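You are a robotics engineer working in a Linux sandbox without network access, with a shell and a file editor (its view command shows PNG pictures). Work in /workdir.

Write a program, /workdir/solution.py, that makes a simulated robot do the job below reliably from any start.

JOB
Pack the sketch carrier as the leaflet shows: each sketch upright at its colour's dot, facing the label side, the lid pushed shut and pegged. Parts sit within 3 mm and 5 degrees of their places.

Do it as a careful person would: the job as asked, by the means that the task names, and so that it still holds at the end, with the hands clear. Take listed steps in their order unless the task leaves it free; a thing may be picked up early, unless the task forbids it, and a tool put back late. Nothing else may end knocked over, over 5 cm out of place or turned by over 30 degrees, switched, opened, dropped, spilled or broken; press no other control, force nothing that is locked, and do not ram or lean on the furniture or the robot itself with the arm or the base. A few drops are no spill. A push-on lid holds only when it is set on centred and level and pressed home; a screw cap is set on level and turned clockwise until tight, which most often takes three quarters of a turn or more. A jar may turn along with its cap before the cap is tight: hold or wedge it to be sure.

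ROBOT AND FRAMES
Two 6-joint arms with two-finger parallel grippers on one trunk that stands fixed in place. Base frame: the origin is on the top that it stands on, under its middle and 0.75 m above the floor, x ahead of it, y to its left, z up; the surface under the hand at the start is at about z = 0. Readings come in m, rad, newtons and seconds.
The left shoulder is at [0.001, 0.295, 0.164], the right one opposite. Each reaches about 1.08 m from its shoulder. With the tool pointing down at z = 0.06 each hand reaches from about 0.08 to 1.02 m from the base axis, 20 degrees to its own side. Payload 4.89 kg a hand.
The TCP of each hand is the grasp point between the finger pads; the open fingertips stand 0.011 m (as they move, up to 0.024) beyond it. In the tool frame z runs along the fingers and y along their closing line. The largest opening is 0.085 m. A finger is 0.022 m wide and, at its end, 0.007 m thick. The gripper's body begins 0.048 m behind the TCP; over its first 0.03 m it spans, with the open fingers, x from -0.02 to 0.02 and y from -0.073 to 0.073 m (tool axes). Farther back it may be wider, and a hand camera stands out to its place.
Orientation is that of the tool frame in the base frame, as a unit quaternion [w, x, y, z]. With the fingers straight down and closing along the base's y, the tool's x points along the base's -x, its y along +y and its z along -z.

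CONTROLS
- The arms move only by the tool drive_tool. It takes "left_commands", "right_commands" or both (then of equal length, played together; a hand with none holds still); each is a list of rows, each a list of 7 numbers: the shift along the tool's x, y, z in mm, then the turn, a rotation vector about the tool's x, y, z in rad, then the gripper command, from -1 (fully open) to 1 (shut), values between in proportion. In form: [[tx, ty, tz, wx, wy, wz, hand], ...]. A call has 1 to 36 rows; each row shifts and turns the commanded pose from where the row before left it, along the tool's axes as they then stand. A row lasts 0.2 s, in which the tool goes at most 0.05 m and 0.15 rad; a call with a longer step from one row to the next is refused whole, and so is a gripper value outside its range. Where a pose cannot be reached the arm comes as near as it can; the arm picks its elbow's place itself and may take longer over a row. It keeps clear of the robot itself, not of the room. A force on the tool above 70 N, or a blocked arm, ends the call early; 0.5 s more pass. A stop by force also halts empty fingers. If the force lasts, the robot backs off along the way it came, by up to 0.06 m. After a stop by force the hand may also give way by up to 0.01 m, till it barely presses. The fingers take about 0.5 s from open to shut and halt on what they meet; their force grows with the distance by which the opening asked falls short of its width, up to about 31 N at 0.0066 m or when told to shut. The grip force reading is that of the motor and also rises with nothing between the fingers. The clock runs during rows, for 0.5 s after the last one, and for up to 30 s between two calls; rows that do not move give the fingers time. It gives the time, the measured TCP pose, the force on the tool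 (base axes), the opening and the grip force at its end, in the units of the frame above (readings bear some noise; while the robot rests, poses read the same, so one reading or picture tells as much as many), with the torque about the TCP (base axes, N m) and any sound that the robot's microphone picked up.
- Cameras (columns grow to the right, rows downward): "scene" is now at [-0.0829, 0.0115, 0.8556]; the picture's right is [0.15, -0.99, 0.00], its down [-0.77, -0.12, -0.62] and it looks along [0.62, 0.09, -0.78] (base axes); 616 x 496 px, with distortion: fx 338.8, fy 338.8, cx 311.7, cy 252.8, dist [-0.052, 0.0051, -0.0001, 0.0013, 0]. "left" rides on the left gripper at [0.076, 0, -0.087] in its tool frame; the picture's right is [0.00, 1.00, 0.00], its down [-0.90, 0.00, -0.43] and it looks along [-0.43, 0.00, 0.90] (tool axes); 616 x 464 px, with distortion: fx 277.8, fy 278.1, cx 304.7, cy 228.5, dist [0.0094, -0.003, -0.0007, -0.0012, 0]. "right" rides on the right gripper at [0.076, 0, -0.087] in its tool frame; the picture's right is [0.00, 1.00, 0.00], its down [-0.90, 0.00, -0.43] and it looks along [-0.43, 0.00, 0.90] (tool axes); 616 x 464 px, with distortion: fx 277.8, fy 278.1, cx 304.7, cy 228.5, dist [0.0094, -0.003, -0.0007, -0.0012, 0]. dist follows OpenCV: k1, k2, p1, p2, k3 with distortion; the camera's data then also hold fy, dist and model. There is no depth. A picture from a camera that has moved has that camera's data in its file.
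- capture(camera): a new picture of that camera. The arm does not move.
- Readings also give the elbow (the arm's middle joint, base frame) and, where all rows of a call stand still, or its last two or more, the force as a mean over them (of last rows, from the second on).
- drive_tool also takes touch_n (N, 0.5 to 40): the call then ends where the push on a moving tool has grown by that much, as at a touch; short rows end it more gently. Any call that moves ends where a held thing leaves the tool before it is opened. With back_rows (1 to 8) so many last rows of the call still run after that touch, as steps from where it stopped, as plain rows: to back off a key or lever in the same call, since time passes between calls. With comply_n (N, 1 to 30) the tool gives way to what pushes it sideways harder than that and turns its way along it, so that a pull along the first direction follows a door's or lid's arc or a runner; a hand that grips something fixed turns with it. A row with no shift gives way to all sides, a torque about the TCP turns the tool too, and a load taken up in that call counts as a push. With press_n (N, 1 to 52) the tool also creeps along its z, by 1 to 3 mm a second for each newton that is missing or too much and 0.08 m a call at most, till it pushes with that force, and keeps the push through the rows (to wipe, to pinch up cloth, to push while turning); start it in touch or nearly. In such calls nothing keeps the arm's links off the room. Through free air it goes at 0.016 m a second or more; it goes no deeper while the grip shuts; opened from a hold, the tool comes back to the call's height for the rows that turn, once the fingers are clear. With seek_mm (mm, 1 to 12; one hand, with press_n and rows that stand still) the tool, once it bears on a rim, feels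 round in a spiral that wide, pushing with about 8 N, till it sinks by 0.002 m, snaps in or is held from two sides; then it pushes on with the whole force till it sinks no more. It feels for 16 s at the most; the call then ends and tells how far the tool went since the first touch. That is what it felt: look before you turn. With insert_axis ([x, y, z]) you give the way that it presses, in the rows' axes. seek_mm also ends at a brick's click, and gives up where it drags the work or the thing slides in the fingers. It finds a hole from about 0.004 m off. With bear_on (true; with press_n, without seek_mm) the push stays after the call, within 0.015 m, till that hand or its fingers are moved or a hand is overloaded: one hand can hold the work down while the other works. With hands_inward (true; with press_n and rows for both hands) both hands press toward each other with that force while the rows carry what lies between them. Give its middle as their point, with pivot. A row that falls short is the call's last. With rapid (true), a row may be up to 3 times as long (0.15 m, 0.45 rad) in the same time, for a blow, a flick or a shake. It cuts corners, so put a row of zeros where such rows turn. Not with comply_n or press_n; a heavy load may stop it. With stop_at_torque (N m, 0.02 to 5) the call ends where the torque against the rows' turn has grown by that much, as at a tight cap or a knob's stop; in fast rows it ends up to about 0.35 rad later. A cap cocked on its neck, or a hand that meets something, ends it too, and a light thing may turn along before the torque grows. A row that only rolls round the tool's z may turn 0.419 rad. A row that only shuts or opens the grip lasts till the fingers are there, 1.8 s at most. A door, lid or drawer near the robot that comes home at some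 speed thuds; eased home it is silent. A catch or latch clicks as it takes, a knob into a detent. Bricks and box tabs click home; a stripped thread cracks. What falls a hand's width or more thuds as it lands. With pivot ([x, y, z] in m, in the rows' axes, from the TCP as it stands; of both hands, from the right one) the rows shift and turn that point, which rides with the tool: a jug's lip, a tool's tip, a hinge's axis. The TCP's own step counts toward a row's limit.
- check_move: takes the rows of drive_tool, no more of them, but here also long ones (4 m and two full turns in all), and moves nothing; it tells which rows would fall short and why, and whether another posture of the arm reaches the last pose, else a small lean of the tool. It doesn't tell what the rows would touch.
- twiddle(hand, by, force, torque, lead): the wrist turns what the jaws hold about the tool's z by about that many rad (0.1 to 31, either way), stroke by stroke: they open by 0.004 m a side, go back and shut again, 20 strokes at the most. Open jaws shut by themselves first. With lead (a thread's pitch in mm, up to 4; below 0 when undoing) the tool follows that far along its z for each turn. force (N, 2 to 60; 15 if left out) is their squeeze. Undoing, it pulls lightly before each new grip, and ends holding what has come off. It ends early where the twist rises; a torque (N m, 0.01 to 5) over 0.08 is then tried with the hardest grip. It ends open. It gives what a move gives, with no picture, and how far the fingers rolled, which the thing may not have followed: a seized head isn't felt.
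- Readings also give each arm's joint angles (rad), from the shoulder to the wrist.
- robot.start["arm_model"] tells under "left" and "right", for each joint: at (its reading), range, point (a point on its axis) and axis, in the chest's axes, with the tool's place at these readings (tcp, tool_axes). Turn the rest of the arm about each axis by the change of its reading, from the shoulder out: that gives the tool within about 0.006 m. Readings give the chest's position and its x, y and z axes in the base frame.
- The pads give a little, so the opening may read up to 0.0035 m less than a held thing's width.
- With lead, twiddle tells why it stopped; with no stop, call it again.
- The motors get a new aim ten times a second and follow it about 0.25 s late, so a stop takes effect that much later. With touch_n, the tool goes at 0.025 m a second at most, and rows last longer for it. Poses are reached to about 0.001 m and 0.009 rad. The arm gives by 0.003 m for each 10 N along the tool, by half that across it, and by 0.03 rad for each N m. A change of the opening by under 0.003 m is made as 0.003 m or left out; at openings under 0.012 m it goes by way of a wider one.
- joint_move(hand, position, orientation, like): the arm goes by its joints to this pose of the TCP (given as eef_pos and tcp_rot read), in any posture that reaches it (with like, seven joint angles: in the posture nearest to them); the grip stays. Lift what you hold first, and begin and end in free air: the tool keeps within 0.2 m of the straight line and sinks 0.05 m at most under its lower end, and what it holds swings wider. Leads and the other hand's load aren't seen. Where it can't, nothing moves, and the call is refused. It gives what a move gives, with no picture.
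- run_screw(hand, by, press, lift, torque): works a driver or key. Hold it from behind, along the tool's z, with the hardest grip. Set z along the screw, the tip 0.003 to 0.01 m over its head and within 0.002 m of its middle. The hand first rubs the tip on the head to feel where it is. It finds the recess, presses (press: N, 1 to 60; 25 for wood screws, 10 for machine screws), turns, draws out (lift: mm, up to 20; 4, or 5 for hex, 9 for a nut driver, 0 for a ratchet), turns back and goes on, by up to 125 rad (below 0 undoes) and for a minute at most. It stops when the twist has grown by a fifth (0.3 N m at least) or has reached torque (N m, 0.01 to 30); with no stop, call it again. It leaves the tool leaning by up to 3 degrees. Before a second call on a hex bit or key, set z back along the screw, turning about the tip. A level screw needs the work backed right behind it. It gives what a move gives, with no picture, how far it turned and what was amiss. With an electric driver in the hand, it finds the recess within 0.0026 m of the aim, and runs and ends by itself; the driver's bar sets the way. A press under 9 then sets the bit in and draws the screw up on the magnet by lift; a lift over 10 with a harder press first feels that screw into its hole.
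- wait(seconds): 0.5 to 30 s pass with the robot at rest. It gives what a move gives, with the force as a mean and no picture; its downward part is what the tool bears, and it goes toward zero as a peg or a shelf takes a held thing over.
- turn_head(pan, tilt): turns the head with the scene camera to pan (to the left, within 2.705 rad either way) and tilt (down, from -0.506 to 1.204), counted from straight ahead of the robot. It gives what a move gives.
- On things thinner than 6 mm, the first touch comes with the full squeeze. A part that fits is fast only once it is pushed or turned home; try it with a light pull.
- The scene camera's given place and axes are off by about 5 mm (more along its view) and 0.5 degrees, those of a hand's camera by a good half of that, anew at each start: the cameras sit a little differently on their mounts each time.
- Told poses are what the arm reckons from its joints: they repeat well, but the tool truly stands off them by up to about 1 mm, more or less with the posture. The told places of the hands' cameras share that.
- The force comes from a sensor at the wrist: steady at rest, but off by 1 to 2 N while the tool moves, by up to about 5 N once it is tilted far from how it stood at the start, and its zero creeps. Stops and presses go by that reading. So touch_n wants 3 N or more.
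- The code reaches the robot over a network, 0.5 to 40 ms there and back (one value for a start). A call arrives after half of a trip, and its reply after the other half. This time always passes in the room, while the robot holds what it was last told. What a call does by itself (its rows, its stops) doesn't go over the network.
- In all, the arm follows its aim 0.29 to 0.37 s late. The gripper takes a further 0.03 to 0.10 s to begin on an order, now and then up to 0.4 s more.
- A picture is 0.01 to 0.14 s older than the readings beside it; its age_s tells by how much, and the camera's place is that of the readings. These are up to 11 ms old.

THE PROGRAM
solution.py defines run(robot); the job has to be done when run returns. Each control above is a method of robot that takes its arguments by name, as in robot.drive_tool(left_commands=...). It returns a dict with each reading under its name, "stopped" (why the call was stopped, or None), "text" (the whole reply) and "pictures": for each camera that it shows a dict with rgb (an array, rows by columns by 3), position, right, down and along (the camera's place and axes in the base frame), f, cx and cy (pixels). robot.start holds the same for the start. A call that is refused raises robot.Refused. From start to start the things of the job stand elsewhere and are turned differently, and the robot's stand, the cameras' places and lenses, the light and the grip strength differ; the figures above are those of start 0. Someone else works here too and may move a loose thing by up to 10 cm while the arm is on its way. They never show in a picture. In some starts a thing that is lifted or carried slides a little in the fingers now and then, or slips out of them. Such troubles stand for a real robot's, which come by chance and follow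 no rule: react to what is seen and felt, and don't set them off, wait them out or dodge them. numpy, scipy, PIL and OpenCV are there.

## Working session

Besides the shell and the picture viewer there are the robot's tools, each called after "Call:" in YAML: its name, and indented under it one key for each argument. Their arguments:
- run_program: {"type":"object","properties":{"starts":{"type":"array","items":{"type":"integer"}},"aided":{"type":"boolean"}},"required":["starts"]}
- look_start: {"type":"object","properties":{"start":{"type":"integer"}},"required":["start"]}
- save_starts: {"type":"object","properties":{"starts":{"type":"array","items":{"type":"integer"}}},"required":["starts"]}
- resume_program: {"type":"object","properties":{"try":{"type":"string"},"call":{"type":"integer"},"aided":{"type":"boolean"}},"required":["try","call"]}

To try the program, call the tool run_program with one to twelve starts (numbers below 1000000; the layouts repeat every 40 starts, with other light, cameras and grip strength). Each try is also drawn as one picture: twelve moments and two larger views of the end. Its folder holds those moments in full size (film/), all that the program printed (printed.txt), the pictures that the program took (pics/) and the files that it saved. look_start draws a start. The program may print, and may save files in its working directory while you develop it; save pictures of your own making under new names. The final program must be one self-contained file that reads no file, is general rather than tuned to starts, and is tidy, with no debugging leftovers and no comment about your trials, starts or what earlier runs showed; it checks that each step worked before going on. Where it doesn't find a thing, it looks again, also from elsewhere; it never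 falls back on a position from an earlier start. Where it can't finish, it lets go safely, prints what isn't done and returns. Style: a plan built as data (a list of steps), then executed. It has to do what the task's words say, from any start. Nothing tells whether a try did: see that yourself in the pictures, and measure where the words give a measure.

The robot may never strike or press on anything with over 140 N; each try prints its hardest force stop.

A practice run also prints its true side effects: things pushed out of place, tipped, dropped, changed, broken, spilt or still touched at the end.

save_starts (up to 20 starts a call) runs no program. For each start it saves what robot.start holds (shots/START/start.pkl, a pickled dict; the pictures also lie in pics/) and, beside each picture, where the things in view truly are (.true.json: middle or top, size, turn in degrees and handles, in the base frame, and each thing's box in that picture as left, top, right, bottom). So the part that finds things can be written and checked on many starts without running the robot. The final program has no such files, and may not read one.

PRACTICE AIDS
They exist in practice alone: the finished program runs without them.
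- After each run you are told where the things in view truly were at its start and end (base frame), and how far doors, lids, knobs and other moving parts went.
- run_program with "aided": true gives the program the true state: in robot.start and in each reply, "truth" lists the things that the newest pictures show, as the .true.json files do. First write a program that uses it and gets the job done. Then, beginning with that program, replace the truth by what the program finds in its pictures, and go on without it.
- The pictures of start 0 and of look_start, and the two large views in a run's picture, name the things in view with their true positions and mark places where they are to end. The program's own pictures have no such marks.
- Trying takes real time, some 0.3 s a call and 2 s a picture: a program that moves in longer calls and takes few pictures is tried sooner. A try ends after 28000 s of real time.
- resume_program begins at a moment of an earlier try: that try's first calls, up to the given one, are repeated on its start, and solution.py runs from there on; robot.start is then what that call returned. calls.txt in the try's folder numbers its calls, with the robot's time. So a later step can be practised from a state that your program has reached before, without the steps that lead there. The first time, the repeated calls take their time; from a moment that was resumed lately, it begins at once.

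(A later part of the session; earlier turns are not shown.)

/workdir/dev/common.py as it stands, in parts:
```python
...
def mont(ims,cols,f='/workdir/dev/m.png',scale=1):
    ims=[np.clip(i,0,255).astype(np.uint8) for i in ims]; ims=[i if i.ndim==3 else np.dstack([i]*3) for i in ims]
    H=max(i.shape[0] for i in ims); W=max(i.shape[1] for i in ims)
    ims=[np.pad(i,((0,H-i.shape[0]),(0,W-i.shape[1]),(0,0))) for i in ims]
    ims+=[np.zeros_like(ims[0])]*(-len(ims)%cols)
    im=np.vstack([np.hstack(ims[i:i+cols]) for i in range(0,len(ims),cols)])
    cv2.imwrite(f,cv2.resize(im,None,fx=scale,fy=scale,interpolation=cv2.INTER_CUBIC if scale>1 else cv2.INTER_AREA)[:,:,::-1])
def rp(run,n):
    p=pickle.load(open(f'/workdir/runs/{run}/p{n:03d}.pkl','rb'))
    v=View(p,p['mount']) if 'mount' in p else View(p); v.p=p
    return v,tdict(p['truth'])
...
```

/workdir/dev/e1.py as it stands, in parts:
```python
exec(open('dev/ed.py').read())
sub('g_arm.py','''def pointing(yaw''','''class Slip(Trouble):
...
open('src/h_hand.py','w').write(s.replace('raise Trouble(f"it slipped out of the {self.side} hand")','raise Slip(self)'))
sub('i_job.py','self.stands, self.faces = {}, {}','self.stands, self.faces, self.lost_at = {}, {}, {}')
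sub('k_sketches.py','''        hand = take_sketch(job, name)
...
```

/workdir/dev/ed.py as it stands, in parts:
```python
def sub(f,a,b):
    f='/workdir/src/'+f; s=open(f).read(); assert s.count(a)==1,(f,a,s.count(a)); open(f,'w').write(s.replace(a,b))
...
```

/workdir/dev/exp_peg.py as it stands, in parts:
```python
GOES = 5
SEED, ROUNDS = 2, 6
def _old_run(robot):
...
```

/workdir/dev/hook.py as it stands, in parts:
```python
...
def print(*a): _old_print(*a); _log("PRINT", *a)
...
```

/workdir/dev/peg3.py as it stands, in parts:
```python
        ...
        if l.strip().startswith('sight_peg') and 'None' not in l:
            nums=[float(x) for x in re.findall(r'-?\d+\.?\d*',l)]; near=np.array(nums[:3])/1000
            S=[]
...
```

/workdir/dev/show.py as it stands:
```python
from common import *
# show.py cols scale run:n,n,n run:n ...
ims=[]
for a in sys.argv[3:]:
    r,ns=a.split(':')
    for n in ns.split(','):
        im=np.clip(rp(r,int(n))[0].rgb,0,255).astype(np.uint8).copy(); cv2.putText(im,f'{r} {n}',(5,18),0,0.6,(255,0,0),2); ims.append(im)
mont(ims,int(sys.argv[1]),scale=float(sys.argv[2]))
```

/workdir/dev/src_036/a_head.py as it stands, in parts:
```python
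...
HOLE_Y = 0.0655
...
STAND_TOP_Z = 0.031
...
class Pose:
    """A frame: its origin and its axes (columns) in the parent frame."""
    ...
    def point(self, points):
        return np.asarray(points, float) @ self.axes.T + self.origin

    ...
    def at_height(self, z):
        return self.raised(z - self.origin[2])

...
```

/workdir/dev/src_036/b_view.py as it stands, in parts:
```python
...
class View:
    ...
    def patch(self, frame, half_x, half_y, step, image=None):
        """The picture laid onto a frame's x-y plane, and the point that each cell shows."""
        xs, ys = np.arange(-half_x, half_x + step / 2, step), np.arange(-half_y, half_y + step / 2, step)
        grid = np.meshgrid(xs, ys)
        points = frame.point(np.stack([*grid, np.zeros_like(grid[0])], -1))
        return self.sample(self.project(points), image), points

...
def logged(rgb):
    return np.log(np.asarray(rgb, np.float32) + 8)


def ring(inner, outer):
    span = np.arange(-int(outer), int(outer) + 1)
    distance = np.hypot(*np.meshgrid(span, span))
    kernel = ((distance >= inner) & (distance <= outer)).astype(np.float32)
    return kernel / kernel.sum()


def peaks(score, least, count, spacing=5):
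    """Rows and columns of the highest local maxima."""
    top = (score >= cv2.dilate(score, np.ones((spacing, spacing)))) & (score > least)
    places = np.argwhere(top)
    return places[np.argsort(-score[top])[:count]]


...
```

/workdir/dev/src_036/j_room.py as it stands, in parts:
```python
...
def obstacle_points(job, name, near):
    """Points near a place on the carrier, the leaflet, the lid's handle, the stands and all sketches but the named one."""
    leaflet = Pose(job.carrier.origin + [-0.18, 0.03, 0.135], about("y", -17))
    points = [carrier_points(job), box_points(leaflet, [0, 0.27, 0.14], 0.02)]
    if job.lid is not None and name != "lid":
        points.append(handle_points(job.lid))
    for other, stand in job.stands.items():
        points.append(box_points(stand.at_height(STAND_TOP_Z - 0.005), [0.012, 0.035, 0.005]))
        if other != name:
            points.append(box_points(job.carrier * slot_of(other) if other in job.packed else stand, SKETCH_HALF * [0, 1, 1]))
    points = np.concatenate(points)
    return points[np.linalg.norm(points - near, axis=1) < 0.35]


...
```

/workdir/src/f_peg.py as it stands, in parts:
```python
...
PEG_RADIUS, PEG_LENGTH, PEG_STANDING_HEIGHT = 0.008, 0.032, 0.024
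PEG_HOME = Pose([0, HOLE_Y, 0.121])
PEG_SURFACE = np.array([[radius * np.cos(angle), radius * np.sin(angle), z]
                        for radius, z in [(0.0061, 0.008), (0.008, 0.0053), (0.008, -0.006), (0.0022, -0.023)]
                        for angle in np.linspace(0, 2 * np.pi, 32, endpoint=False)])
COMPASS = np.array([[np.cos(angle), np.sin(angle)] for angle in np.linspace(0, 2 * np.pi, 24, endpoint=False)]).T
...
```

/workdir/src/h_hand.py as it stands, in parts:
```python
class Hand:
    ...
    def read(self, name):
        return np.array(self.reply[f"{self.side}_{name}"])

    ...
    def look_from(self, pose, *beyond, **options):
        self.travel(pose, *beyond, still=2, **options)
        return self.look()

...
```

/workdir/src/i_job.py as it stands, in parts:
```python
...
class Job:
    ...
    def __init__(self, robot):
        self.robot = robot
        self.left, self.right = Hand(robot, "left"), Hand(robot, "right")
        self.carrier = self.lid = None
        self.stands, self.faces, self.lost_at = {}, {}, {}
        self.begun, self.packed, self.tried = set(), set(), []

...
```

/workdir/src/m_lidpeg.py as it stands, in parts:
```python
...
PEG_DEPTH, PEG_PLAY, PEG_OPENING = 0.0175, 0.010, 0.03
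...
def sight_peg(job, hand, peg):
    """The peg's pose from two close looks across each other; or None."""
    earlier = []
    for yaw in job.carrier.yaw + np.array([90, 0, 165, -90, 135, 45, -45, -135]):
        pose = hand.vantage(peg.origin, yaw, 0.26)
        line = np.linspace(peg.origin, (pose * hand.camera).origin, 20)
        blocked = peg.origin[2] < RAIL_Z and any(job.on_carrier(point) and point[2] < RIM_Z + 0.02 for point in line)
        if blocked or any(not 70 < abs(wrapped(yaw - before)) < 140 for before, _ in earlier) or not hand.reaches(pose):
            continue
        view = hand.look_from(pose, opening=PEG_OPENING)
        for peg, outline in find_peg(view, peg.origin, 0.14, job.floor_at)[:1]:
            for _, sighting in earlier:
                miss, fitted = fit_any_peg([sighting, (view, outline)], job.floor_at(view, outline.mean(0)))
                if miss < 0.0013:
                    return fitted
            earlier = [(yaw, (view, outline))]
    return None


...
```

```bash
cd /workdir; awk '/===== peg/{f++} f>=1' runs/041_start38/log.txt | grep -v "peg_spots\|PIC\|fit_carrier\|find_peg\|sight_peg \[.*e\[" | cut -c1-200 | head -110
```

```text
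===== peg the lid
      sight_peg [ 654.  -103.4   19. ] a[   0.   -0. -100.]
 741.0 r peg_lid/take_peg/locate_peg [ 637.  -121.2  134.8] e[0.2 0.1 0. ] r[-0.1 -0.1 -0. ] F[ 0.6 -0.8 -0.5] gap26.0  
      peg_shows True
      locate_peg right merit 5.4 open 26 axis [20.8 -0.  97.8] held [ 0.   0.  18.4] back [-14.4 -15.   97.8]
 742.2 r take_peg/take/reach_for [ 647.8 -109.9   61.5] e[ 0.2 -0.5  0.9] r[-0.1 -0.1 -0. ] F[ 0.4  0.5 -0.5] gap26.0  
 744.1 r take_peg/take/reach_for [ 651.3 -106.1   37. ] e[-0.4  0.3  0.4] r[-0.1 -0.1 -0. ] F[-0.1 -0.4  1.2] gap26.0  
 745.9 r peg_lid/take_peg/take [ 651.3 -106.1   37. ] e[-0.4  0.3  0.8] r[-0.1 -0.1 -0. ] F[0.3 0.3 1.9] gap16.0  
 748.4 r peg_lid/take_peg/lift [ 651.3 -106.1  240. ] e[-0.3  0.   0.2] r[-0.1 -0.1 -0. ] F[ 0.4 -0.5 -1.7] gap16.0  
 753.9 r peg_lid/take_peg/lay_peg_down [ 465.5 -153.2   46.3] e[-0.6 -0.6  0.1] r[0.3 0.2 0. ] F[-0.5 -0.1 -0.8] gap16.0  
 756.2 r peg_lid/take_peg/lay_peg_down [ 465.5 -153.2   28.3] e[-0.5 -0.2  8. ] r[0.3 0.2 0. ] F[-0.1  0.8 -0.1] gap16.0 TOUCH 
 758.0 r take_peg/lay_peg_down/release [ 465.  -153.4   36.3] e[ 0.   0.  -0.1] r[-0.   0.   0.1] F[-0.1  0.7 -1.3] gap25.6  
 759.5 r take_peg/lay_peg_down/release [ 472.6 -174.5   56.2] e[-0.2  0.8  0.5] r[-0.   0.   0.1] F[-0.4  1.1 -1.6] gap25.6  
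      sight_peg [ 463.4 -145.2   19. ] a[-36.3  93.2   0. ]
 784.2 r peg_lid/take_peg/locate_peg [ 463.4 -145.2  136.5] e[ 0.3  0.4 -0.4] r[-0.3  0.   0.1] F[ 0.6 -0.5 -1.1] gap25.6  
      peg_shows True
      locate_peg right merit 10.0 open 26 axis [-100.   -0.   -0.] held [ 0.   0.  17.5] back [ -0.  -0. 100.]
 785.4 r take_peg/take/reach_for [ 463.4 -145.2   61.5] e[ 0.1 -0.5  0.5] r[-0.2  0.1 -0.1] F[ 0.4 -0.3  0.3] gap25.6  
 787.3 r take_peg/take/reach_for [ 463.4 -145.2   36.5] e[ 0.3 -0.3  0.3] r[-0.3  0.  -0.1] F[ 1.   0.  -0.5] gap25.6  
 789.1 r peg_lid/take_peg/take [ 463.4 -145.2   36.5] e[ 0.4 -0.3  0.2] r[-0.3  0.  -0.1] F[ 1.1 -0.4  2.1] gap15.6  
 791.6 r peg_lid/take_peg/lift [ 463.4 -145.2  240. ] e[ 0.2 -0.1 -0.5] r[-0.1 -0.2 -0.1] F[ 0.  -0.8 -1. ] gap15.6  
 795.3 r peg_lid/take_peg/lay_peg_down [460.9 189.6  51.5] e[ 0.3 -0.3  1. ] r[ 0.1 -0.1 -0.2] F[ 0.4 -0.2  0.3] gap15.6  
 798.1 r peg_lid/take_peg/lay_peg_down [460.9 189.6  33.5] e[ 0.5 -0.3  3.3] r[ 0.1 -0.1 -0.2] F[ 0.6  0.1 -0.6] gap15.6 TOUCH 
 799.8 r take_peg/lay_peg_down/release [461.4 189.3  36.8] e[0. 0. 0.] r[0. 0. 0.] F[ 0.5 -0.2 -1. ] gap26.4  
 801.4 r take_peg/lay_peg_down/release [461.4 189.3  66.8] e[ 0.   0.  -0.5] r[0. 0. 0.] F[ 0.5 -0.2 -0.8] gap26.4  
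 830.3 r locate_peg/peg_hand/park [ 360. -340.  380.] e[ 0.5 -0.2 -0.1] r[ 0.1 -0.1  0.2] F[ 0.5 -0.1 -0.6] gap30.4  
      sight_peg [460.1 191.   19. ] a[ -1. 100.   0.]
 852.2 l peg_lid/take_peg/locate_peg [459.3 269.1 107. ] e[-0.5 -0.   0.3] r[0.  0.1 0.2] F[0.9 4.  1.3] gap26.4  
      peg_shows True
      locate_peg left merit 21.7 open 26 axis [-70.7  -0.  -70.7] held [-7.   0.  17.5] back [-0.7 70.7 70.7]
 853.4 l take_peg/take/reach_for [459.8 216.1  54. ] e[0.3 0.7 0.1] r[0.  0.1 0.2] F[0.3 3.8 1.4] gap26.4  
 855.4 l take_peg/take/reach_for [460.  198.4  36.3] e[ 0.5  0.3 -0.5] r[0.  0.1 0.2] F[0.5 3.9 0.6] gap26.4  
 857.3 l peg_lid/take_peg/take [460.  198.4  36.3] e[ 0.7  0.3 -0.5] r[-0. -0. -0.] F[0.4 3.8 0.8] gap15.6  
 859.9 l peg_lid/take_peg/lift [460.  198.4 240. ] e[-0.3  0.3 -0.2] r[-0. -0. -0.] F[0.9 3.6 0.2] gap15.6  
 862.9 l peg_lid/insert_peg/watch_carrier [474.2  74.6 215. ] e[ 0.2 -0.  -0.1] r[-0.1  0.1 -0.2] F[ 0.8 -0.1  0.1] gap15.6  
 869.5 l peg_lid/insert_peg [473.3  83.3 178.4] e[ 0.1  0.2 -0.8] r[-0.  -0.   0.3] F[0.7 3.8 1.2] gap15.6  
 870.8 l peg_lid/insert_peg [473.3  83.3 158.4] e[-0.1 -0.   0.3] r[-0.   0.1 -0.2] F[0.8 4.3 1.3] gap15.6  
 874.1 l peg_lid/insert_peg [473.3  83.3 125.4] e[-0.  -0.5 13.3] r[-0.   0.1 -0.2] F[1.  3.  2.6] gap15.6 TOUCH 
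 875.9 l peg_lid/insert_peg/release [473.3  82.8 138.8] e[0. 0. 0.] r[0. 0. 0.] F[0.7 3.3 1. ] gap30.4  
 877.2 l peg_lid/insert_peg/release [472.9 104.  160. ] e[0.4 0.4 0.1] r[-0.1 -0.1  0. ] F[0.1 3.  0.6] gap30.4  
 884.1 l peg_lid/peg_is_home/watch_carrier [473.8  60.5 210. ] e[ 0.1 -0.1 -0.6] r[ 0.2 -0.1  0.1] F[-0.4  0.   0.3] gap30.4  
      peg_shows False
PRINT peg the lid: it isn't in its hole
 891.1 l clear_hands/clear/park [360. 340. 380.] e[-1.3 -0.3  0.7] r[ 0.  -0.3  0.3] F[ 0.  -0.3  0.1] gap30.4  
 898.3 r peg_lid/peg_is_home/watch_carrier [474.2  60.6 210. ] e[0.8 0.1 0.5] r[-0.2 -0.  -0.2] F[ 0.2 -0.2 -0.8] gap30.4  
      peg_shows True
PRINT RESULT peg 0 True 179
 899.4 r  [474.6  65.2 178.5] e[ 0.4 -0.4  0.3] r[-0.2 -0.  -0.2] F[ 0.3  0.1 -0.9] gap30.4  
 900.4 r  [474.6  65.2 163.5] e[0.1 0.9 0.4] r[-0.2 -0.  -0.2] F[ 0.1 -0.3  0. ] gap30.4  
 902.3 r  [474.6  65.2 138.5] e[0.2 0.2 0.3] r[0.3 0.  0.3] F[ 0.1 -0.4 -0.3] gap30.4  
 904.1 r  [474.6  65.2 138.5] e[0.2 0.3 0.6] r[0.2 0.  0.3] F[0.2 0.1 0.6] gap15.6  
 906.0 r  [474.6  65.2 268.5] e[ 0.1 -0.6  0.4] r[0.2 0.  0.3] F[-0.3  0.6 -1.3] gap15.6  
 908.8 r  [ 589.1 -105.6  120. ] e[ 0.3  0.1 -0.1] r[ 0.2 -0.1  0.3] F[ 0.8 -0.3 -0.9] gap15.6  
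 910.0 r  [ 589.3 -105.5  169.9] e[ 0.1  0.  -0.2] r[ 0.2 -0.1  0.2] F[ 0.1  0.6 -1.5] gap29.6  
DROP
 917.1 r  [ 360. -340.  380.] e[-0.5  0.7 -0.6] r[-0.1  0.1 -0.2] F[ 0.6  0.2 -1.6] gap29.6  
===== peg the lid
 924.3 r peg_lid/peg_is_home/watch_carrier [474.7  59.7 210. ] e[ 0.4 -0.1  0.4] r[ 0.3  0.3 -0. ] F[ 0.9 -0.1 -0.8] gap29.6  
      peg_shows False
      sight_peg [589.9 -78.   19. ] a[  0.6 100.    0. ]
 941.5 r peg_lid/take_peg/locate_peg [614.3 -86.2 133.9] e[0.5 0.1 0.6] r[ 0.3 -0.1 -0. ] F[ 0.3  0.  -0.9] gap42.4  
      peg_shows True
      locate_peg right merit 2.3 open 42 axis [  -0. -100.   -0.] held [-0.  -8.  17.5] back [20.8 -0.1 97.8]
 942.7 r take_peg/take/reach_for [598.7 -86.1  60.6] e[-0.1  0.5  0. ] r[ 0.3  0.  -0. ] F[ 0.7  0.4 -0.7] gap42.4  
 944.0 r take_peg/take/reach_for [593.5 -86.   36.1] e[ 3.5  0.2 17.2] r[ 0.1 -0.1 -0. ] F[0.1 1.1 0.7] gap42.8 TOUCH 
 945.0 r take_peg/take/reach_for [598.7 -86.1  60.6] e[ 0.3 -0.3 -0.6] r[-0.3  0.2  0. ] F[-0.2  0.8 -1.1] gap42.4  
PRINT peg the lid: the fingers met something on their way in
 955.8 r clear_hands/clear/park [ 360. -340.  380.] e[0.9 0.  0.1] r[-0.1  0.1 -0.2] F[ 0.5  0.3 -0.8] gap42.4  
 963.0 r peg_lid/peg_is_home/watch_carrier [474.7  59.6 210. ] e[-1.2  0.  -0.4] r[0.  0.  0.3] F[-0.2  0.1 -0.4] gap42.4  
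      peg_shows False
      sight_peg [590.  -78.1  19. ] a[  1.9 100.    0. ]
 987.1 r peg_lid/take_peg/locate_peg [ 588.3 -160.9  106.8] e[ 0.5  0.3 -0.3] r[-0.1 -0.2  0.3] F[-0.9 -0.1 -1.4] gap26.4  
      peg_shows True
      locate_peg right merit -11.0 open 26 axis [70.7  0.  70.7] held [-3.5 -0.  20.7] back [ -1.4 -70.7  70.7]
 988.3 r take_peg/take/reach_for [ 589.4 -107.9   53.8] e[-0.1 -0.6  0.6] r[-0.2 -0.1  0.2] F[-0.8  0.2 -0.7] gap26.4  
 990.3 r take_peg/take/reach_for [589.7 -90.2  36.1] e[ 0.2 -5.2  4.9] r[-0.1 -0.1  0.1] F[-1.3 -0.4  0.4] gap26.4 TOUCH 
 991.7 r take_peg/take/reach_for [ 589.4 -107.9   53.8] e[-0.3  0.2 -0.4] r[-0.1 -0.1 -0.3] F[-0.2 -0.1 -1.5] gap26.4  
PRINT peg the lid: the fingers met something on their way in
 996.0 r clear_hands/clear/park [ 360. -340.  380.] e[-0.5 -0.4 -0.2] r[0.1 0.1 0.2] F[ 0.1 -0.2 -0.9] gap26.4  
1003.2 r peg_lid/peg_is_home/watch_carrier [474.4  59.6 210. ] e[0.8 0.1 0.8] r[0.1 0.1 0. ] F[ 0.6  0.2 -0.2] gap26.4  
      peg_shows False
      sight_peg [590.1 -77.9  19. ] a[  2.2 100.    0. ]
1020.0 r peg_lid/take_peg/locate_peg [614.3 -86.4 133.9] e[-0.1 -0.2 -0.4] r[ 0.2 -0.2 -0. ] F[ 0.1  0.7 -0.4] gap42.4  
      peg_shows True
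      locate_peg right merit -42.7 open 42 axis [  -0. -100.   -0.] held [-0.  -8.  17.5] back [20.8 -0.5 97.8]
1021.2 r take_peg/take/reach_for [598.7 -86.1  60.6] e[0.3 0.2 0.2] r[ 0.1  0.1 -0. ] F[0.  0.3 0. ] gap42.4  
1022.7 r take_peg/take/reach_for [593.5 -86.   36.1] e[ 3.8 -0.1 17.1] r[ 0.3 -0.1 -0. ] F[1.3 0.2 0.5] gap42.4 TOUCH 
1023.6 r take_peg/take/reach_for [598.7 -86.1  60.6] e[ 0.5  0.7 -0.3] r[-0.3 -0.1 -0.1] F[ 0.7  0.  -1.3] gap42.4  
PRINT peg the lid: the fingers met something on their way in
1034.3 r clear_hands/clear/park [ 360. -340.  380.] e[0.5 2.  1.6] r[-0.3 -0.  -0.2] F[ 1.   0.3 -0.5] gap42.4  
1041.5 r peg_lid/peg_is_home/watch_carrier [474.6  59.4 210. ] e[-0.1  0.6 -0.4] r[-0.2  0.3 -0.2] F[ 1.  -0.1 -0.5] gap42.4  
      peg_shows False
      sight_peg [589.9 -77.8  19. ] a[  0.7 100.    0. ]
1065.5 r peg_lid/take_peg/locate_peg [ 589.3 -155.9  107. ] e[ 0.5  0.1 -0.1] r[ 0.2 -0.2  0.2] F[-1.1 -0.1 -0.2] gap26.4  
      peg_shows True
      locate_peg right merit -55.6 open 26 axis [70.7 -0.  70.7] held [-7.   0.  17.5] back [ -0.5 -70.7  70.7]
1066.7 r take_peg/take/reach_for [ 589.7 -102.9   54. ] e[ 0.5  0.5 -0.1] r[ 0.2 -0.1  0.2] F[-0.5 -0.4 -0.6] gap26.4  
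1068.3 r take_peg/take/reach_for [589.8 -85.2  36.3] e[ 0.6 -7.   7.5] r[ 0.3 -0.3  0. ] F[-0.6 -1.6  0.2] gap26.4 TOUCH 
1069.5 r take_peg/take/reach_for [ 589.7 -102.9   54. ] e[-0.1 -0.2 -0.2] r[-0.4  0.2  0.1] F[-0.4 -0.3 -1. ] gap26.4  
PRINT peg the lid: the fingers met something on their way in
1073.8 r clear_hands/clear/park [ 360. -340.  380.] e[1.4 1.9 2.4] r[ 0.1  0.2 -0.2] F[ 0.7  0.9 -0.6] gap26.4  
1081.0 r peg_lid/peg_is_home/watch_carrier [474.6  59.6 210. ] e[-0.2 -0.1 -1.4] r[-0.2  0.2 -0.2] F[ 0.   0.2 -0.5] gap26.4  
      peg_shows False
      sight_peg [590.1 -78.   19. ] a[  1.4 100.    0. ]
1098.0 r peg_lid/take_peg/locate_peg [597.  -86.1 136.5] e[-0.3 -0.   0.5] r[-0.  -0.1 -0.2] F[ 0.1  0.8 -0.6] gap42.4  
      peg_shows True
      locate_peg right merit -82.5 open 42 axis [  -0. -100.   -0.] held [-7.  -8.  17.5] back [ -0.  -0. 100.]
1099.3 r take_peg/take/reach_for [597.  -86.1  61.5] e[0.3 0.2 0.3] r[ 0.   0.  -0.2] F[ 0.   0.6 -0.1] gap42.4  
1100.8 r take_peg/take/reach_for [597.  -86.1  36.5] e[ 0.   0.5 15.4] r[ 0.2 -0.  -0.2] F[-0.4 -1.5  1.3] gap42.4 TOUCH 
1101.8 r take_peg/take/reach_for [597.  -86.1  61.5] e[ 0.1 -0.5 -0.8] r[-0.5 -0.2  0.3] F[ 0.5  0.3 -1.1] gap42.4  
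```

```bash
cd /workdir/dev; grep "PIC" ../runs/041_start38/log.txt | tail -4 | cut -c1-80; N=$(grep -c "PIC" ../runs/041_start38/log.txt); python3 show.py 3 1 041_start38:$((N-2)),$((N-1)),$N
```

```text
   PIC 53 right take_peg/locate_peg/peg_spots TRUTH 
   PIC 54 right take_peg/locate_peg/sight_peg TRUTH 
   PIC 55 right take_peg/locate_peg/sight_peg TRUTH 
   PIC 56 right peg_lid/take_peg/locate_peg TRUTH 
```

View /workdir/dev/m.png

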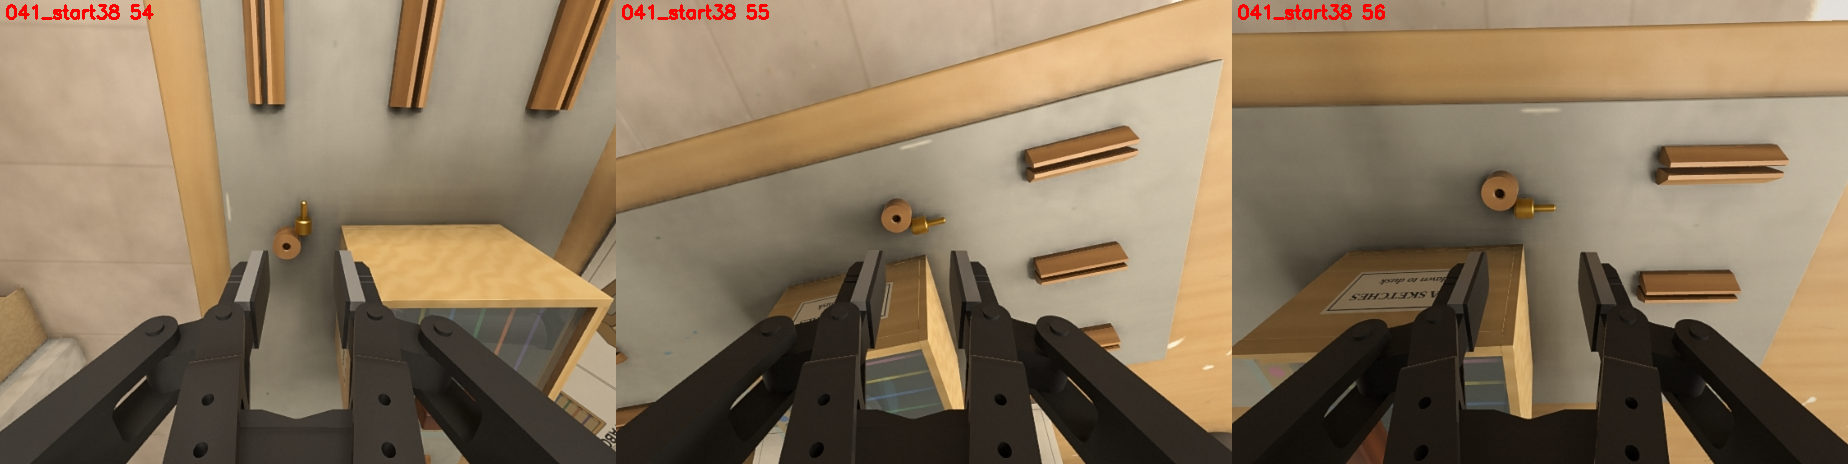

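```bash
cd /workdir; awk '/===== peg/{f++} f>=1 && f<=3' runs/039_start38/log.txt | grep -v "peg_spots\|fit_carrier\|find_peg\|sight_peg \[.*e\[\|insert_peg\|peg_is_home\|peg_shows" | cut -c1-170 | head -70; cd dev; python3 show.py 4 0.75 039_start38:15,16,22,23,27,28,31,32,38,39,45,46
```

```text
===== peg the lid
   PIC 15 right take_peg/locate_peg/sight_peg TRUTH 
   PIC 16 right take_peg/locate_peg/sight_peg TRUTH 
      sight_peg [567.6 -73.8  36.2] a[  0.   0. 100.]
 403.1 r peg_lid/take_peg/locate_peg [618.6 -72.3 142.1] e[ 0.3  0.1 -0.1] r[ 0.4 -0.1  0.2] F[ 0.4  0.6 -0.6] gap26.4  
   PIC 17 right peg_lid/take_peg/locate_peg TRUTH 
      locate_peg right merit 16.0 open 26 axis [ 40.7   0.  -91.4] held [ 3.5  0.  17.5] back [40.7  1.2 91.4]
 404.4 r take_peg/take/reach_for [588.1 -73.2  73.6] e[0.4 0.3 0.1] r[ 0.4 -0.1 -0.2] F[ 0.3  0.8 -1.1] gap26.4  
 406.3 r take_peg/take/reach_for [578.  -73.5  50.7] e[0.4 0.2 0.1] r[-0.2 -0.1 -0.2] F[ 0.4  0.1 -1.1] gap26.4  
 408.1 r peg_lid/take_peg/take [578.  -73.5  50.7] e[ 0.4  0.2 -0. ] r[-0.  -0.1 -0.2] F[ 0.1  0.3 -1.3] gap16.0  
 410.4 r peg_lid/take_peg/lift [578.  -73.5 240. ] e[ 0.2 -0.2 -0.3] r[-0.2 -0.1 -0.2] F[ 0.5  0.3 -1.3] gap16.0  
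PRINT RESULT peg 0 True 48
 429.0 r  [473.9  64.9 178.5] e[-0.8  0.2 -0.1] r[-0.2 -0.   0.1] F[-0.1  0.  -0.2] gap30.4  
 430.0 r  [473.9  64.9 163.5] e[-0.1 -0.8 -0.1] r[-0.2 -0.   0.1] F[ 0.5  0.2 -0.1] gap30.4  
 431.7 r  [473.9  64.9 138.5] e[ 0.3 -0.   0. ] r[-0.1 -0.1  0.1] F[ 1.3 -0.2 -0.4] gap30.4  
 433.5 r  [473.9  64.9 138.5] e[0.2 0.1 0.4] r[-0.   0.   0.1] F[-0.2  0.6  1.9] gap15.6  
 435.4 r  [473.9  64.9 268.5] e[ 0.2 -0.4  0.4] r[-0.1 -0.1  0.1] F[ 0.2 -0.3 -1.4] gap15.6  
 438.0 r  [601.3  -8.  120. ] e[0.1 0.5 0.1] r[ 0.1 -0.1 -0. ] F[-0.2 -0.1 -1. ] gap15.6  
 439.4 r  [601.4  -7.7 170.1] e[-0.1 -0.1 -0.3] r[ 0.1 -0.1 -0. ] F[ 0.2  0.8 -1.1] gap30.4  
DROP
 446.5 r  [ 360. -340.  380.] e[-0.7  0.3 -0.8] r[ 0.2  0.  -0.2] F[ 0.6  0.6 -1. ] gap30.4  
===== peg the lid
   PIC 22 right take_peg/locate_peg/sight_peg TRUTH 
   PIC 23 right take_peg/locate_peg/sight_peg TRUTH 
      sight_peg [600.5 -26.8  19. ] a[  -1.6 -100.     0. ]
 471.2 r peg_lid/take_peg/locate_peg [607.6 -19.  136.5] e[ 0.2 -0.1 -0.1] r[-0.  -0.3 -0.1] F[ 0.1 -0.1  0.3] gap42.4  
   PIC 24 right peg_lid/take_peg/locate_peg TRUTH 
      locate_peg right merit 4.6 open 42 axis [ -0. 100.  -0.] held [-7.   8.  17.5] back [ -0.  -0. 100.]
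 472.5 r take_peg/take/reach_for [607.6 -19.   61.5] e[-0.  -0.   0.1] r[-0.1  0.2 -0.1] F[ 0.3 -0.3  0.2] gap42.4  
 474.1 r take_peg/take/reach_for [607.6 -19.   36.5] e[-0.   0.1 13.4] r[-0.2  0.2 -0.1] F[0.8 0.1 0.6] gap42.4 TOUCH 
 475.2 r take_peg/take/reach_for [607.6 -19.   61.5] e[-0.2  0.2 -0.6] r[ 0.5 -0.3  0.4] F[ 0.5  0.  -0.7] gap42.4  
PRINT peg the lid: the fingers met something on their way in
 486.1 r clear_hands/clear/park [ 360. -340.  380.] e[ 0.8 -3.9 -2.9] r[ 0.6 -0.2  0.3] F[-0.4  0.7 -0.5] gap42.4  
   PIC 27 right take_peg/locate_peg/sight_peg TRUTH 
   PIC 28 right take_peg/locate_peg/sight_peg TRUTH 
      sight_peg [600.5 -26.7  19. ] a[  -1.3 -100.     0. ]
 512.7 r peg_lid/take_peg/locate_peg [631.8 -23.6 135.7] e[-0.1 -0.5 -0.3] r[0.2 0.1 0.2] F[ 0.1  0.6 -0.2] gap26.4  
   PIC 29 right peg_lid/take_peg/locate_peg TRUTH 
      locate_peg right merit -8.7 open 26 axis [100.   0.  -0.] held [ 3.5  0.  20.9] back [25.9 -0.3 96.6]
 514.0 r take_peg/take/reach_for [612.4 -23.4  63.3] e[-0.1 -0.6  0.4] r[0.2 0.2 0.2] F[ 0.   0.5 -0.8] gap26.4  
 515.9 r take_peg/take/reach_for [605.9 -23.3  39.1] e[-0.   0.2  0.6] r[-0.3  0.   0.1] F[1.  0.8 0. ] gap26.4  
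 517.9 r peg_lid/take_peg/take [605.9 -23.3  39.1] e[0.1 0.3 0.6] r[-0.3  0.   0.1] F[ 1.4  0.8 -0.6] gap16.0  
 520.4 r peg_lid/take_peg/lift [605.9 -23.3 240. ] e[-0.9  0.2  0.2] r[-0.3  0.   0.1] F[ 0.4  0.5 -1.6] gap16.0  
 523.5 r peg_lid/take_peg/lay_peg_down [ 460.9 -137.    54.9] e[0.6 0.2 0.4] r[ 0.  -0.2 -0.1] F[ 0.6 -0.6 -0.5] gap16.0  
 526.1 r peg_lid/take_peg/lay_peg_down [ 460.9 -137.    36.9] e[ 0.2 -0.2  3.6] r[-0.1 -0.1 -0.1] F[1.  1.  0.2] gap16.0 TOUCH 
 528.0 r take_peg/lay_peg_down/release [ 461.1 -137.2   40.4] e[0. 0. 0.] r[0. 0. 0.] F[ 0.7  0.9 -0.2] gap26.4  
 529.6 r take_peg/lay_peg_down/release [ 461.1 -137.2   70.4] e[ 0.3  0.1 -0.5] r[0. 0. 0.] F[-0.3  1.  -1.1] gap26.4  
   PIC 31 right take_peg/locate_peg/sight_peg TRUTH 
   PIC 32 right take_peg/locate_peg/sight_peg TRUTH 
      sight_peg [ 462.8 -140.7   19. ] a[   1. -100.    0.]
 551.3 r peg_lid/take_peg/locate_peg [ 463.6 -218.8  107. ] e[-0.4 -0.4 -0. ] r[ 0.2  0.  -0.2] F[-0.8 -0.2 -0.2] gap26.4  
   PIC 33 right peg_lid/take_peg/locate_peg TRUTH 
      locate_peg right merit 18.6 open 26 axis [-70.7   0.  -70.7] held [-7.  -0.  17.5] back [  0.7 -70.7  70.7]
 552.5 r take_peg/take/reach_for [ 463.1 -165.8   54. ] e[-0.1  0.2  0.6] r[0.1 0.1 0. ] F[-1.3 -0.2  0. ] gap26.4  
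 554.4 r take_peg/take/reach_for [ 462.9 -148.1   36.3] e[0.2 0.1 0.1] r[ 0.2  0.1 -0.2] F[-0.5 -0.1 -0.3] gap26.4  
 556.2 r peg_lid/take_peg/take [ 462.9 -148.1   36.3] e[0.2 0.  0.4] r[ 0.2  0.1 -0.2] F[-0.6  0.4  0.8] gap15.6  
 558.7 r peg_lid/take_peg/lift [ 462.9 -148.1  240. ] e[ 0.1 -0.2 -0.3] r[ 0.2  0.1 -0.1] F[-0.1  0.6 -2.4] gap15.6  
      CHECK watch_carrier/way_to/can_follow right hand would fall short: row 4, 5, 6, 7, 8, 9, 10, 11, 12, 13, 14, 15, 16, 17, 18, 19, 20, 21, 22, 23, 24, 25, 26, 27 (row
      CHECK watch_carrier/way_to/can_follow right hand would fall short: row 4, 5, 6, 7, 8, 9, 10, 11, 12, 13, 14, 15, 16, 17, 18, 19, 20, 21, 22, 23, 24, 25, 26, 27 (row
PRINT RESULT peg 1 True 143
 590.8 r  [474.1  64.8 178.5] e[-0.2 -0.2 -0.1] r[ 0.2  0.1 -0.2] F[ 0.9  0.5 -0.5] gap30.4  
 591.7 r  [474.1  64.8 163.5] e[-0.4 -0.2 -0.1] r[ 0.2  0.1 -0.2] F[0.  0.7 0.1] gap30.4  
 593.5 r  [474.1  64.8 138.5] e[ 0.3  0.1 -0.1] r[ 0.2  0.1 -0.2] F[ 0.3  0.5 -0.7] gap30.4  
 595.6 r  [474.1  64.8 138.5] e[0.5 0.3 0.8] r[-0.2 -0.  -0.2] F[0.4 0.8 1.9] gap15.6  
 597.6 r  [474.1  64.8 268.5] e[-0.1 -0.2  0.6] r[-0.3 -0.  -0.2] F[ 0.6  0.7 -1.2] gap15.6  
 600.6 r  [ 623.4 -103.9  120. ] e[-0.3  0.1  0. ] r[ 0.1  0.  -0.2] F[ 0.2  0.5 -0.8] gap15.6  
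 602.0 r  [ 623.2 -103.8  170. ] e[-0.1  0.2 -0.1] r[-0.  -0.1 -0.1] F[ 1.1  0.1 -1.5] gap30.4  
DROP
 609.0 r  [ 360. -340.  380.] e[ 0.   0.5 -0.3] r[ 0.2  0.  -0.2] F[ 1.2  0.1 -0.9] gap30.4  
===== peg the lid
```

View /workdir/dev/m.png

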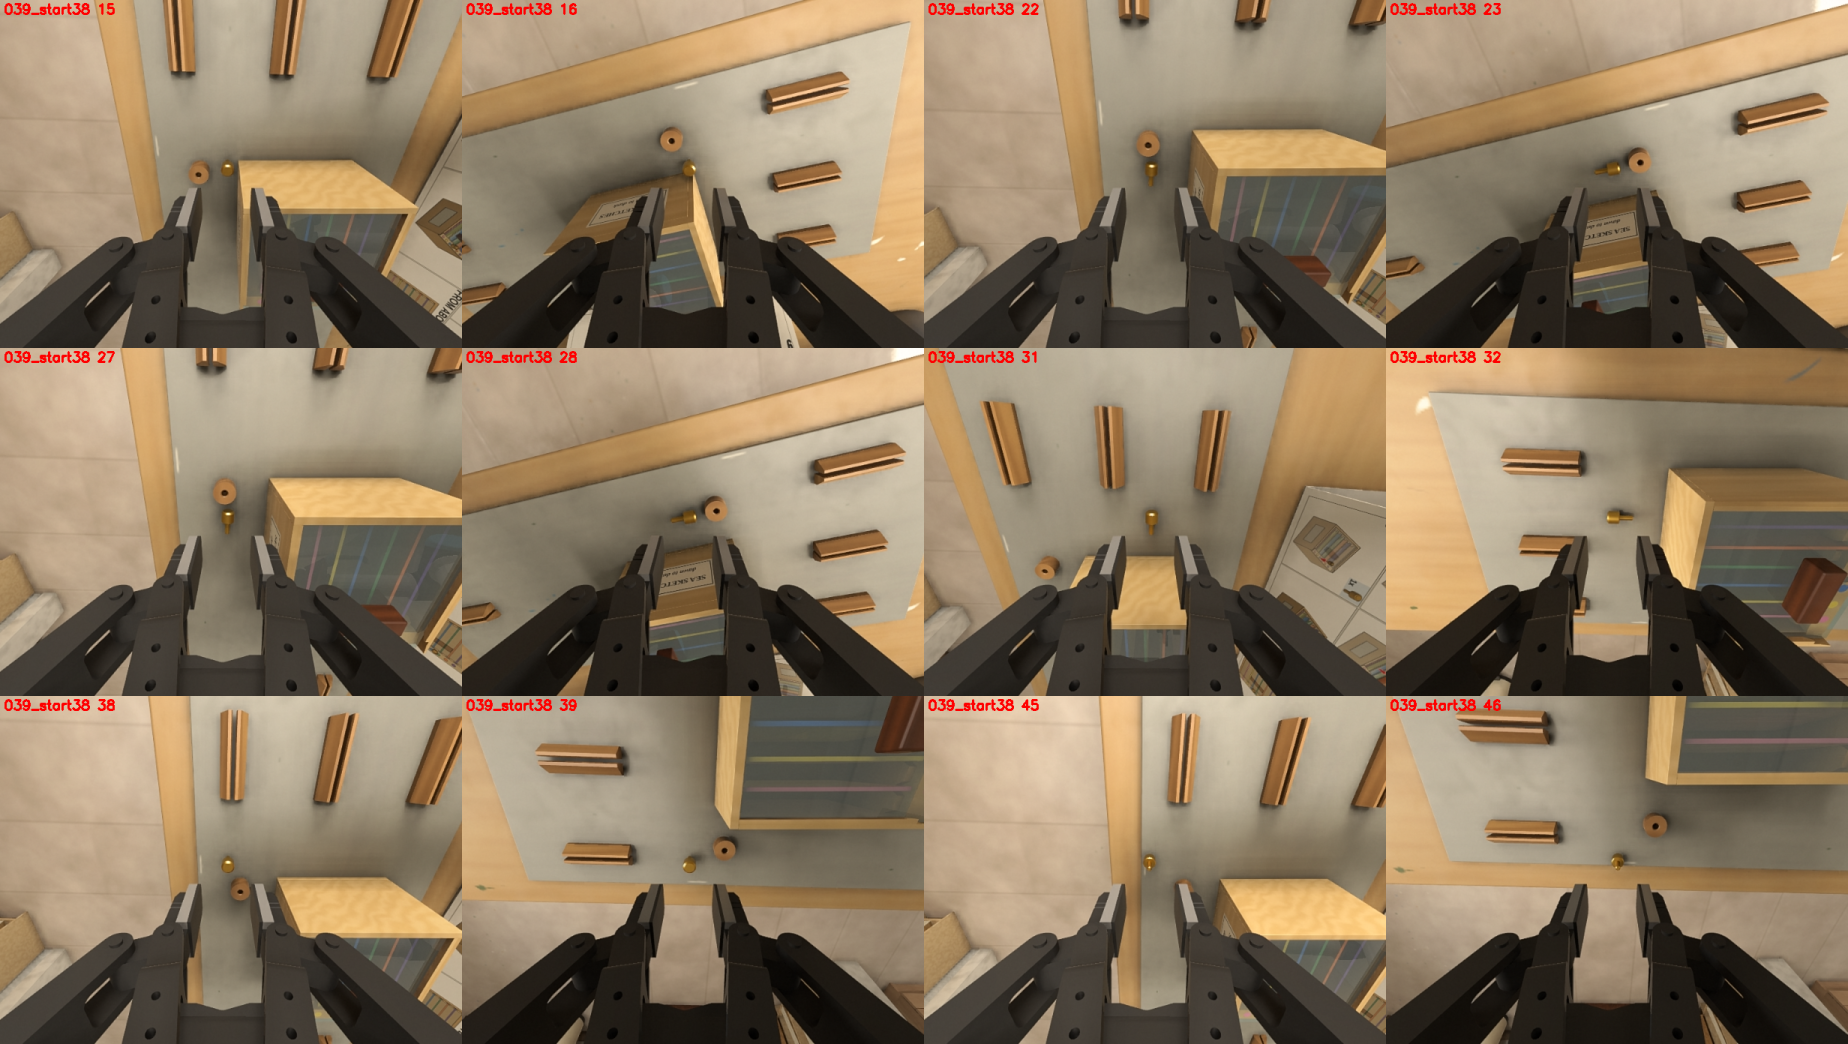

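```bash
cd /workdir/dev; cat > ringt.py <<'E'
from common import *
import re
def holder(view, near, z=0.029):
    image, points = view.patch(Pose(near).at_height(z), 0.07, 0.07, 0.001)
    red, _, blue = cv2.split(logged(image))
    def mean(values, inner, outer): return cv2.filter2D(values, -1, ring(inner, outer))
    top = mean(red, 5, 9)
    rough = np.sqrt(np.maximum(mean(red ** 2, 5, 9) - top ** 2, 0))
    score = np.minimum(top - mean(red, 0, 2) - 3 * rough, mean(red - blue, 5, 9))
    i = np.unravel_index(score.argmax(), score.shape)
    return score[i], points[i], image
ims=[]
for run in sorted(glob.glob('/workdir/runs/036*')+glob.glob('/workdir/runs/039*')+glob.glob('/workdir/runs/041*')):
    L=open(run+'/log.txt').read().split('\n'); r=os.path.basename(run); pics=[]; k=0
    for l in L:
        if l.startswith('   PIC') and 'sight_peg' in l: pics.append(int(l.split()[1]))
        if l.strip().startswith('sight_peg') and 'None' not in l and k<5:
            k+=1
            near=np.array([float(x) for x in re.findall(r'-?\d+\.?\d*',l)][:3])/1000
            o=[]
            for n in pics[-2:]:
                v,_=rp(r,n); s,p,im=holder(v,near); o.append((s,p)); im=im.copy(); c=np.round((p-near)[:2]*1000+70).astype(int); cv2.circle(im,tuple(int(x) for x in c),12,(255,0,0) if s>0.25 else (0,0,255),1); ims.append(im)
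            print(r,near[:2]*1000,' '.join(f'{s:.2f} {p[:2]*1000}' for s,p in o))
mont(ims,12,scale=1.1)
E
python3 ringt.py
```

```text
036_start39 [653.3 -45.6] 0.74 [602.3 -61.6] 0.68 [602.3 -59.6]
036_start41 [662.  -47.5] 0.19 [707.  -13.5] 0.02 [ 610.  -117.5]
036_start44 [ 621.  -153.9] -0.01 [ 598.  -153.9] -0.01 [639.  -83.9]
036_start47 [ 632.3 -131. ] 0.78 [604.3 -61. ] 0.85 [604.3 -62. ]
036_start49 [ 680.3 -148.8] 0.76 [ 704.3 -111.8] 0.53 [ 704.3 -111.8]
036_start61 [ 540.1 -182.8] -0.01 [ 482.1 -223.8] 0.04 [ 533.1 -175.8]
036_start62 [ 725.1 -141.5] -0.02 [ 795.1 -110.5] -0.01 [ 781.1 -135.5]
036_start63 [ 731.2 -138.4] 0.76 [ 707.2 -160.4] 0.68 [ 704.2 -158.4]
036_start64 [660.4 -71.7] -0.01 [691.4 -63.7] 0.32 [703.4 -10.7]
036_start64 [710.3 -87.4] -0.01 [ 640.3 -107.4] 0.12 [686.3 -17.4]
036_start64 [710.6 -83.4] 0.24 [704.6 -13.4] 0.33 [704.6 -13.4]
036_start64 [710.  -83.2] 0.37 [705.  -13.2] 0.32 [704.  -13.2]
036_start64 [710.9 -84.7] 0.06 [704.9 -14.7] 0.17 [686.9 -14.7]
036_start70 [621.3 -65.1] 0.09 [ 559.3 -135.1] 0.60 [654.3 -10.1]
036_start78 [567.  -74.1] 0.65 [606.  -60.1] 0.67 [605.  -59.1]
039_start38 [567.6 -73.8] 0.83 [606.6 -60.8] 0.84 [607.6 -60.8]
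039_start38 [600.5 -26.8] 0.84 [606.5 -59.8] 0.81 [606.5 -58.8]
039_start38 [600.5 -26.7] 0.84 [606.5 -59.7] 0.81 [606.5 -58.7]
039_start38 [ 462.8 -140.7] -0.02 [ 479.8 -178.7] 0.17 [ 452.8 -130.7]
039_start38 [ 623.1 -103.4] 0.83 [605.1 -59.4] 0.84 [607.1 -59.4]
041_start38 [ 654.  -103.4] -0.01 [724.  -78.4] 0.87 [604.  -59.4]
041_start38 [ 463.4 -145.2] -0.02 [ 499.4 -132.2] 0.01 [ 454.4 -135.2]
041_start38 [460.1 191. ] 0.11 [510.1 202. ] 0.12 [453.1 202. ]
041_start38 [589.9 -78. ] 0.84 [605.9 -60. ] 0.87 [605.9 -59. ]
041_start38 [590.  -78.1] 0.85 [607.  -60.1] 0.87 [606.  -59.1]
```

View /workdir/dev/m.png

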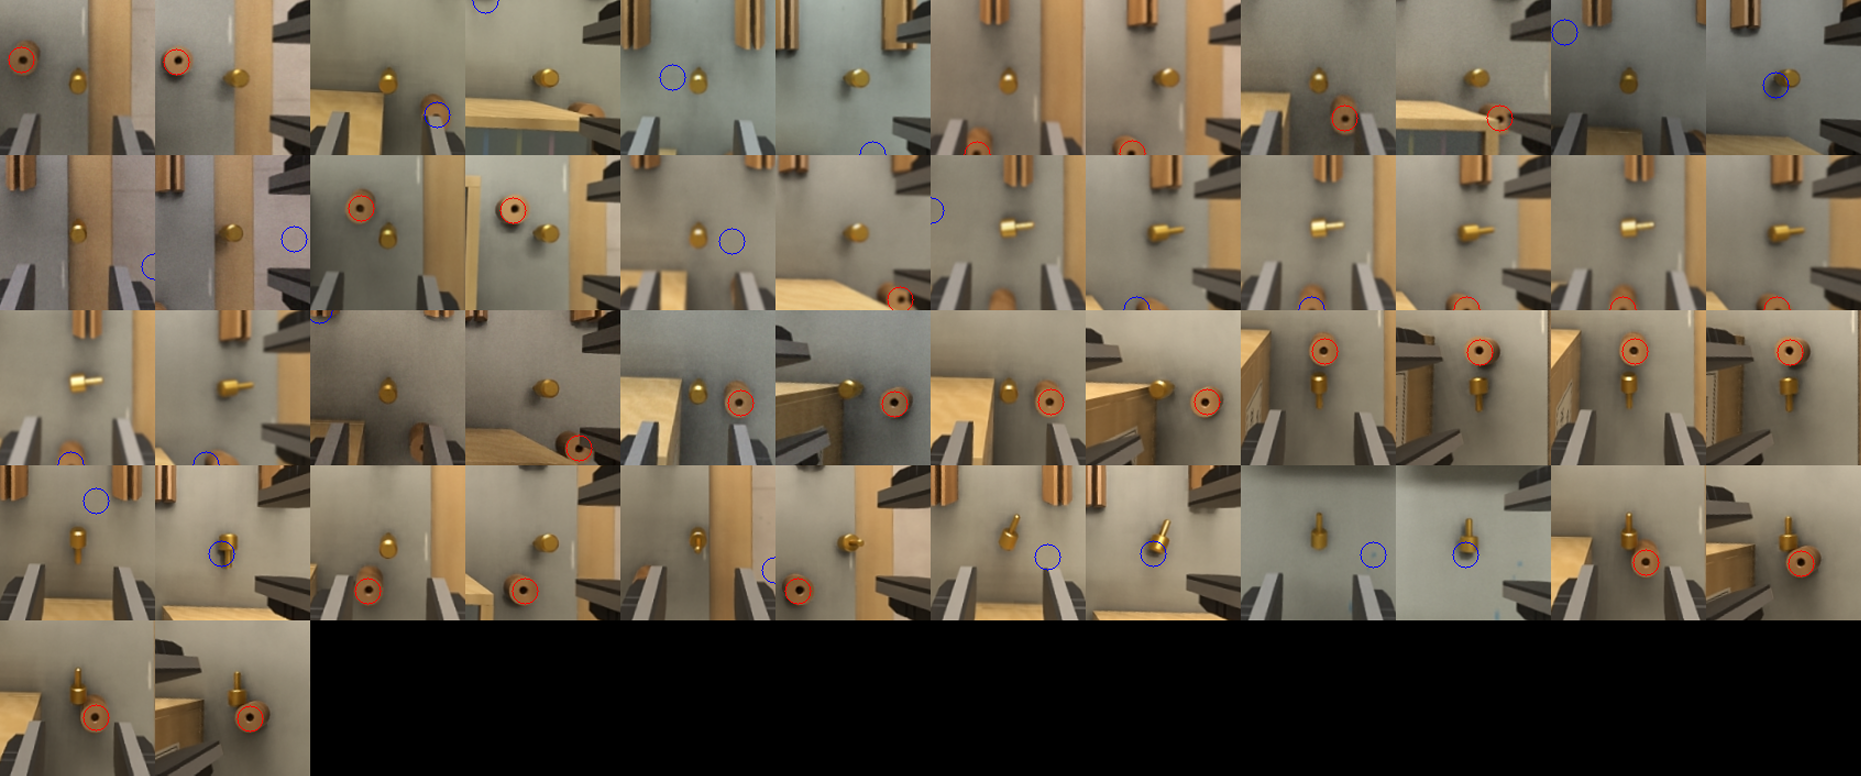

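```bash
cd /workdir; cat > /tmp/e.py <<'E'
exec(open('dev/ed.py').read())
sub('f_peg.py','''PEG_HOME = Pose([0, HOLE_Y, 0.121])
''','''PEG_HOME = Pose([0, HOLE_Y, 0.121])
SOCKET_RADIUS = 0.0115
''')
s=open('src/f_peg.py').read()
open('src/f_peg.py','w').write(s+'''

def find_socket(view, near):
    """The middle of the top of the round wooden socket on the board, if it shows near a point; else None."""
    def mean(values, inner, outer):
        return cv2.filter2D(values, -1, ring(inner, outer))

    image, points = view.patch(Pose(near).at_height(STAND_TOP_Z), 0.07, 0.07, 0.001)
    red, _, blue = cv2.split(logged(image))
    top = mean(red, 5, 9)
    uneven = np.sqrt(np.maximum(mean(red ** 2, 5, 9) - top ** 2, 0))
    score = np.minimum(top - mean(red, 0, 2) - 3 * uneven, mean(red - blue, 5, 9))
    return next((Pose(points[tuple(place)]) for place in peaks(score, 0.45, 1)), None)
''')
sub('i_job.py','self.carrier = self.lid = None','self.carrier = self.lid = self.socket = None')
sub('j_room.py','''    for other, stand in job.stands.items():
''','''    if job.socket is not None:
        points += [job.socket.point(np.c_[SOCKET_RADIUS * COMPASS.T, np.full(len(COMPASS.T), z)]) for z in (0, -0.007, -0.014)]
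    for other, stand in job.stands.items():
''')
sub('j_room.py',"the lid's handle, the stands and all sketches","the lid's handle, the socket, the stands and all sketches")
sub('m_lidpeg.py','''        view = hand.look_from(pose, opening=PEG_OPENING)
        for peg, outline''','''        view = hand.look_from(pose, opening=PEG_OPENING)
        job.socket = find_socket(view, peg.origin) or job.socket
        for peg, outline''')
E
python3 /tmp/e.py; grep -n " 91[0-9]\.\| 92[0-4]\." runs/041_start38/calls.txt | cut -c1-100; sed -i 's/^SEED, ROUNDS = 2, 6/SEED, ROUNDS = 3, 6/' dev/exp_peg.py; python3 dev/build.py hook exp_peg
```

```text
656:656 910.0 s drive_tool
657:657 910.0 s check_move
658:658 910.1 s check_move
659:659 917.1 s drive_tool
660:660 917.1 s check_move
661:661 924.3 s drive_tool
662:662 924.4 s capture
663:663 924.5 s check_move
664:664 924.5 s check_move
2136 lines
```

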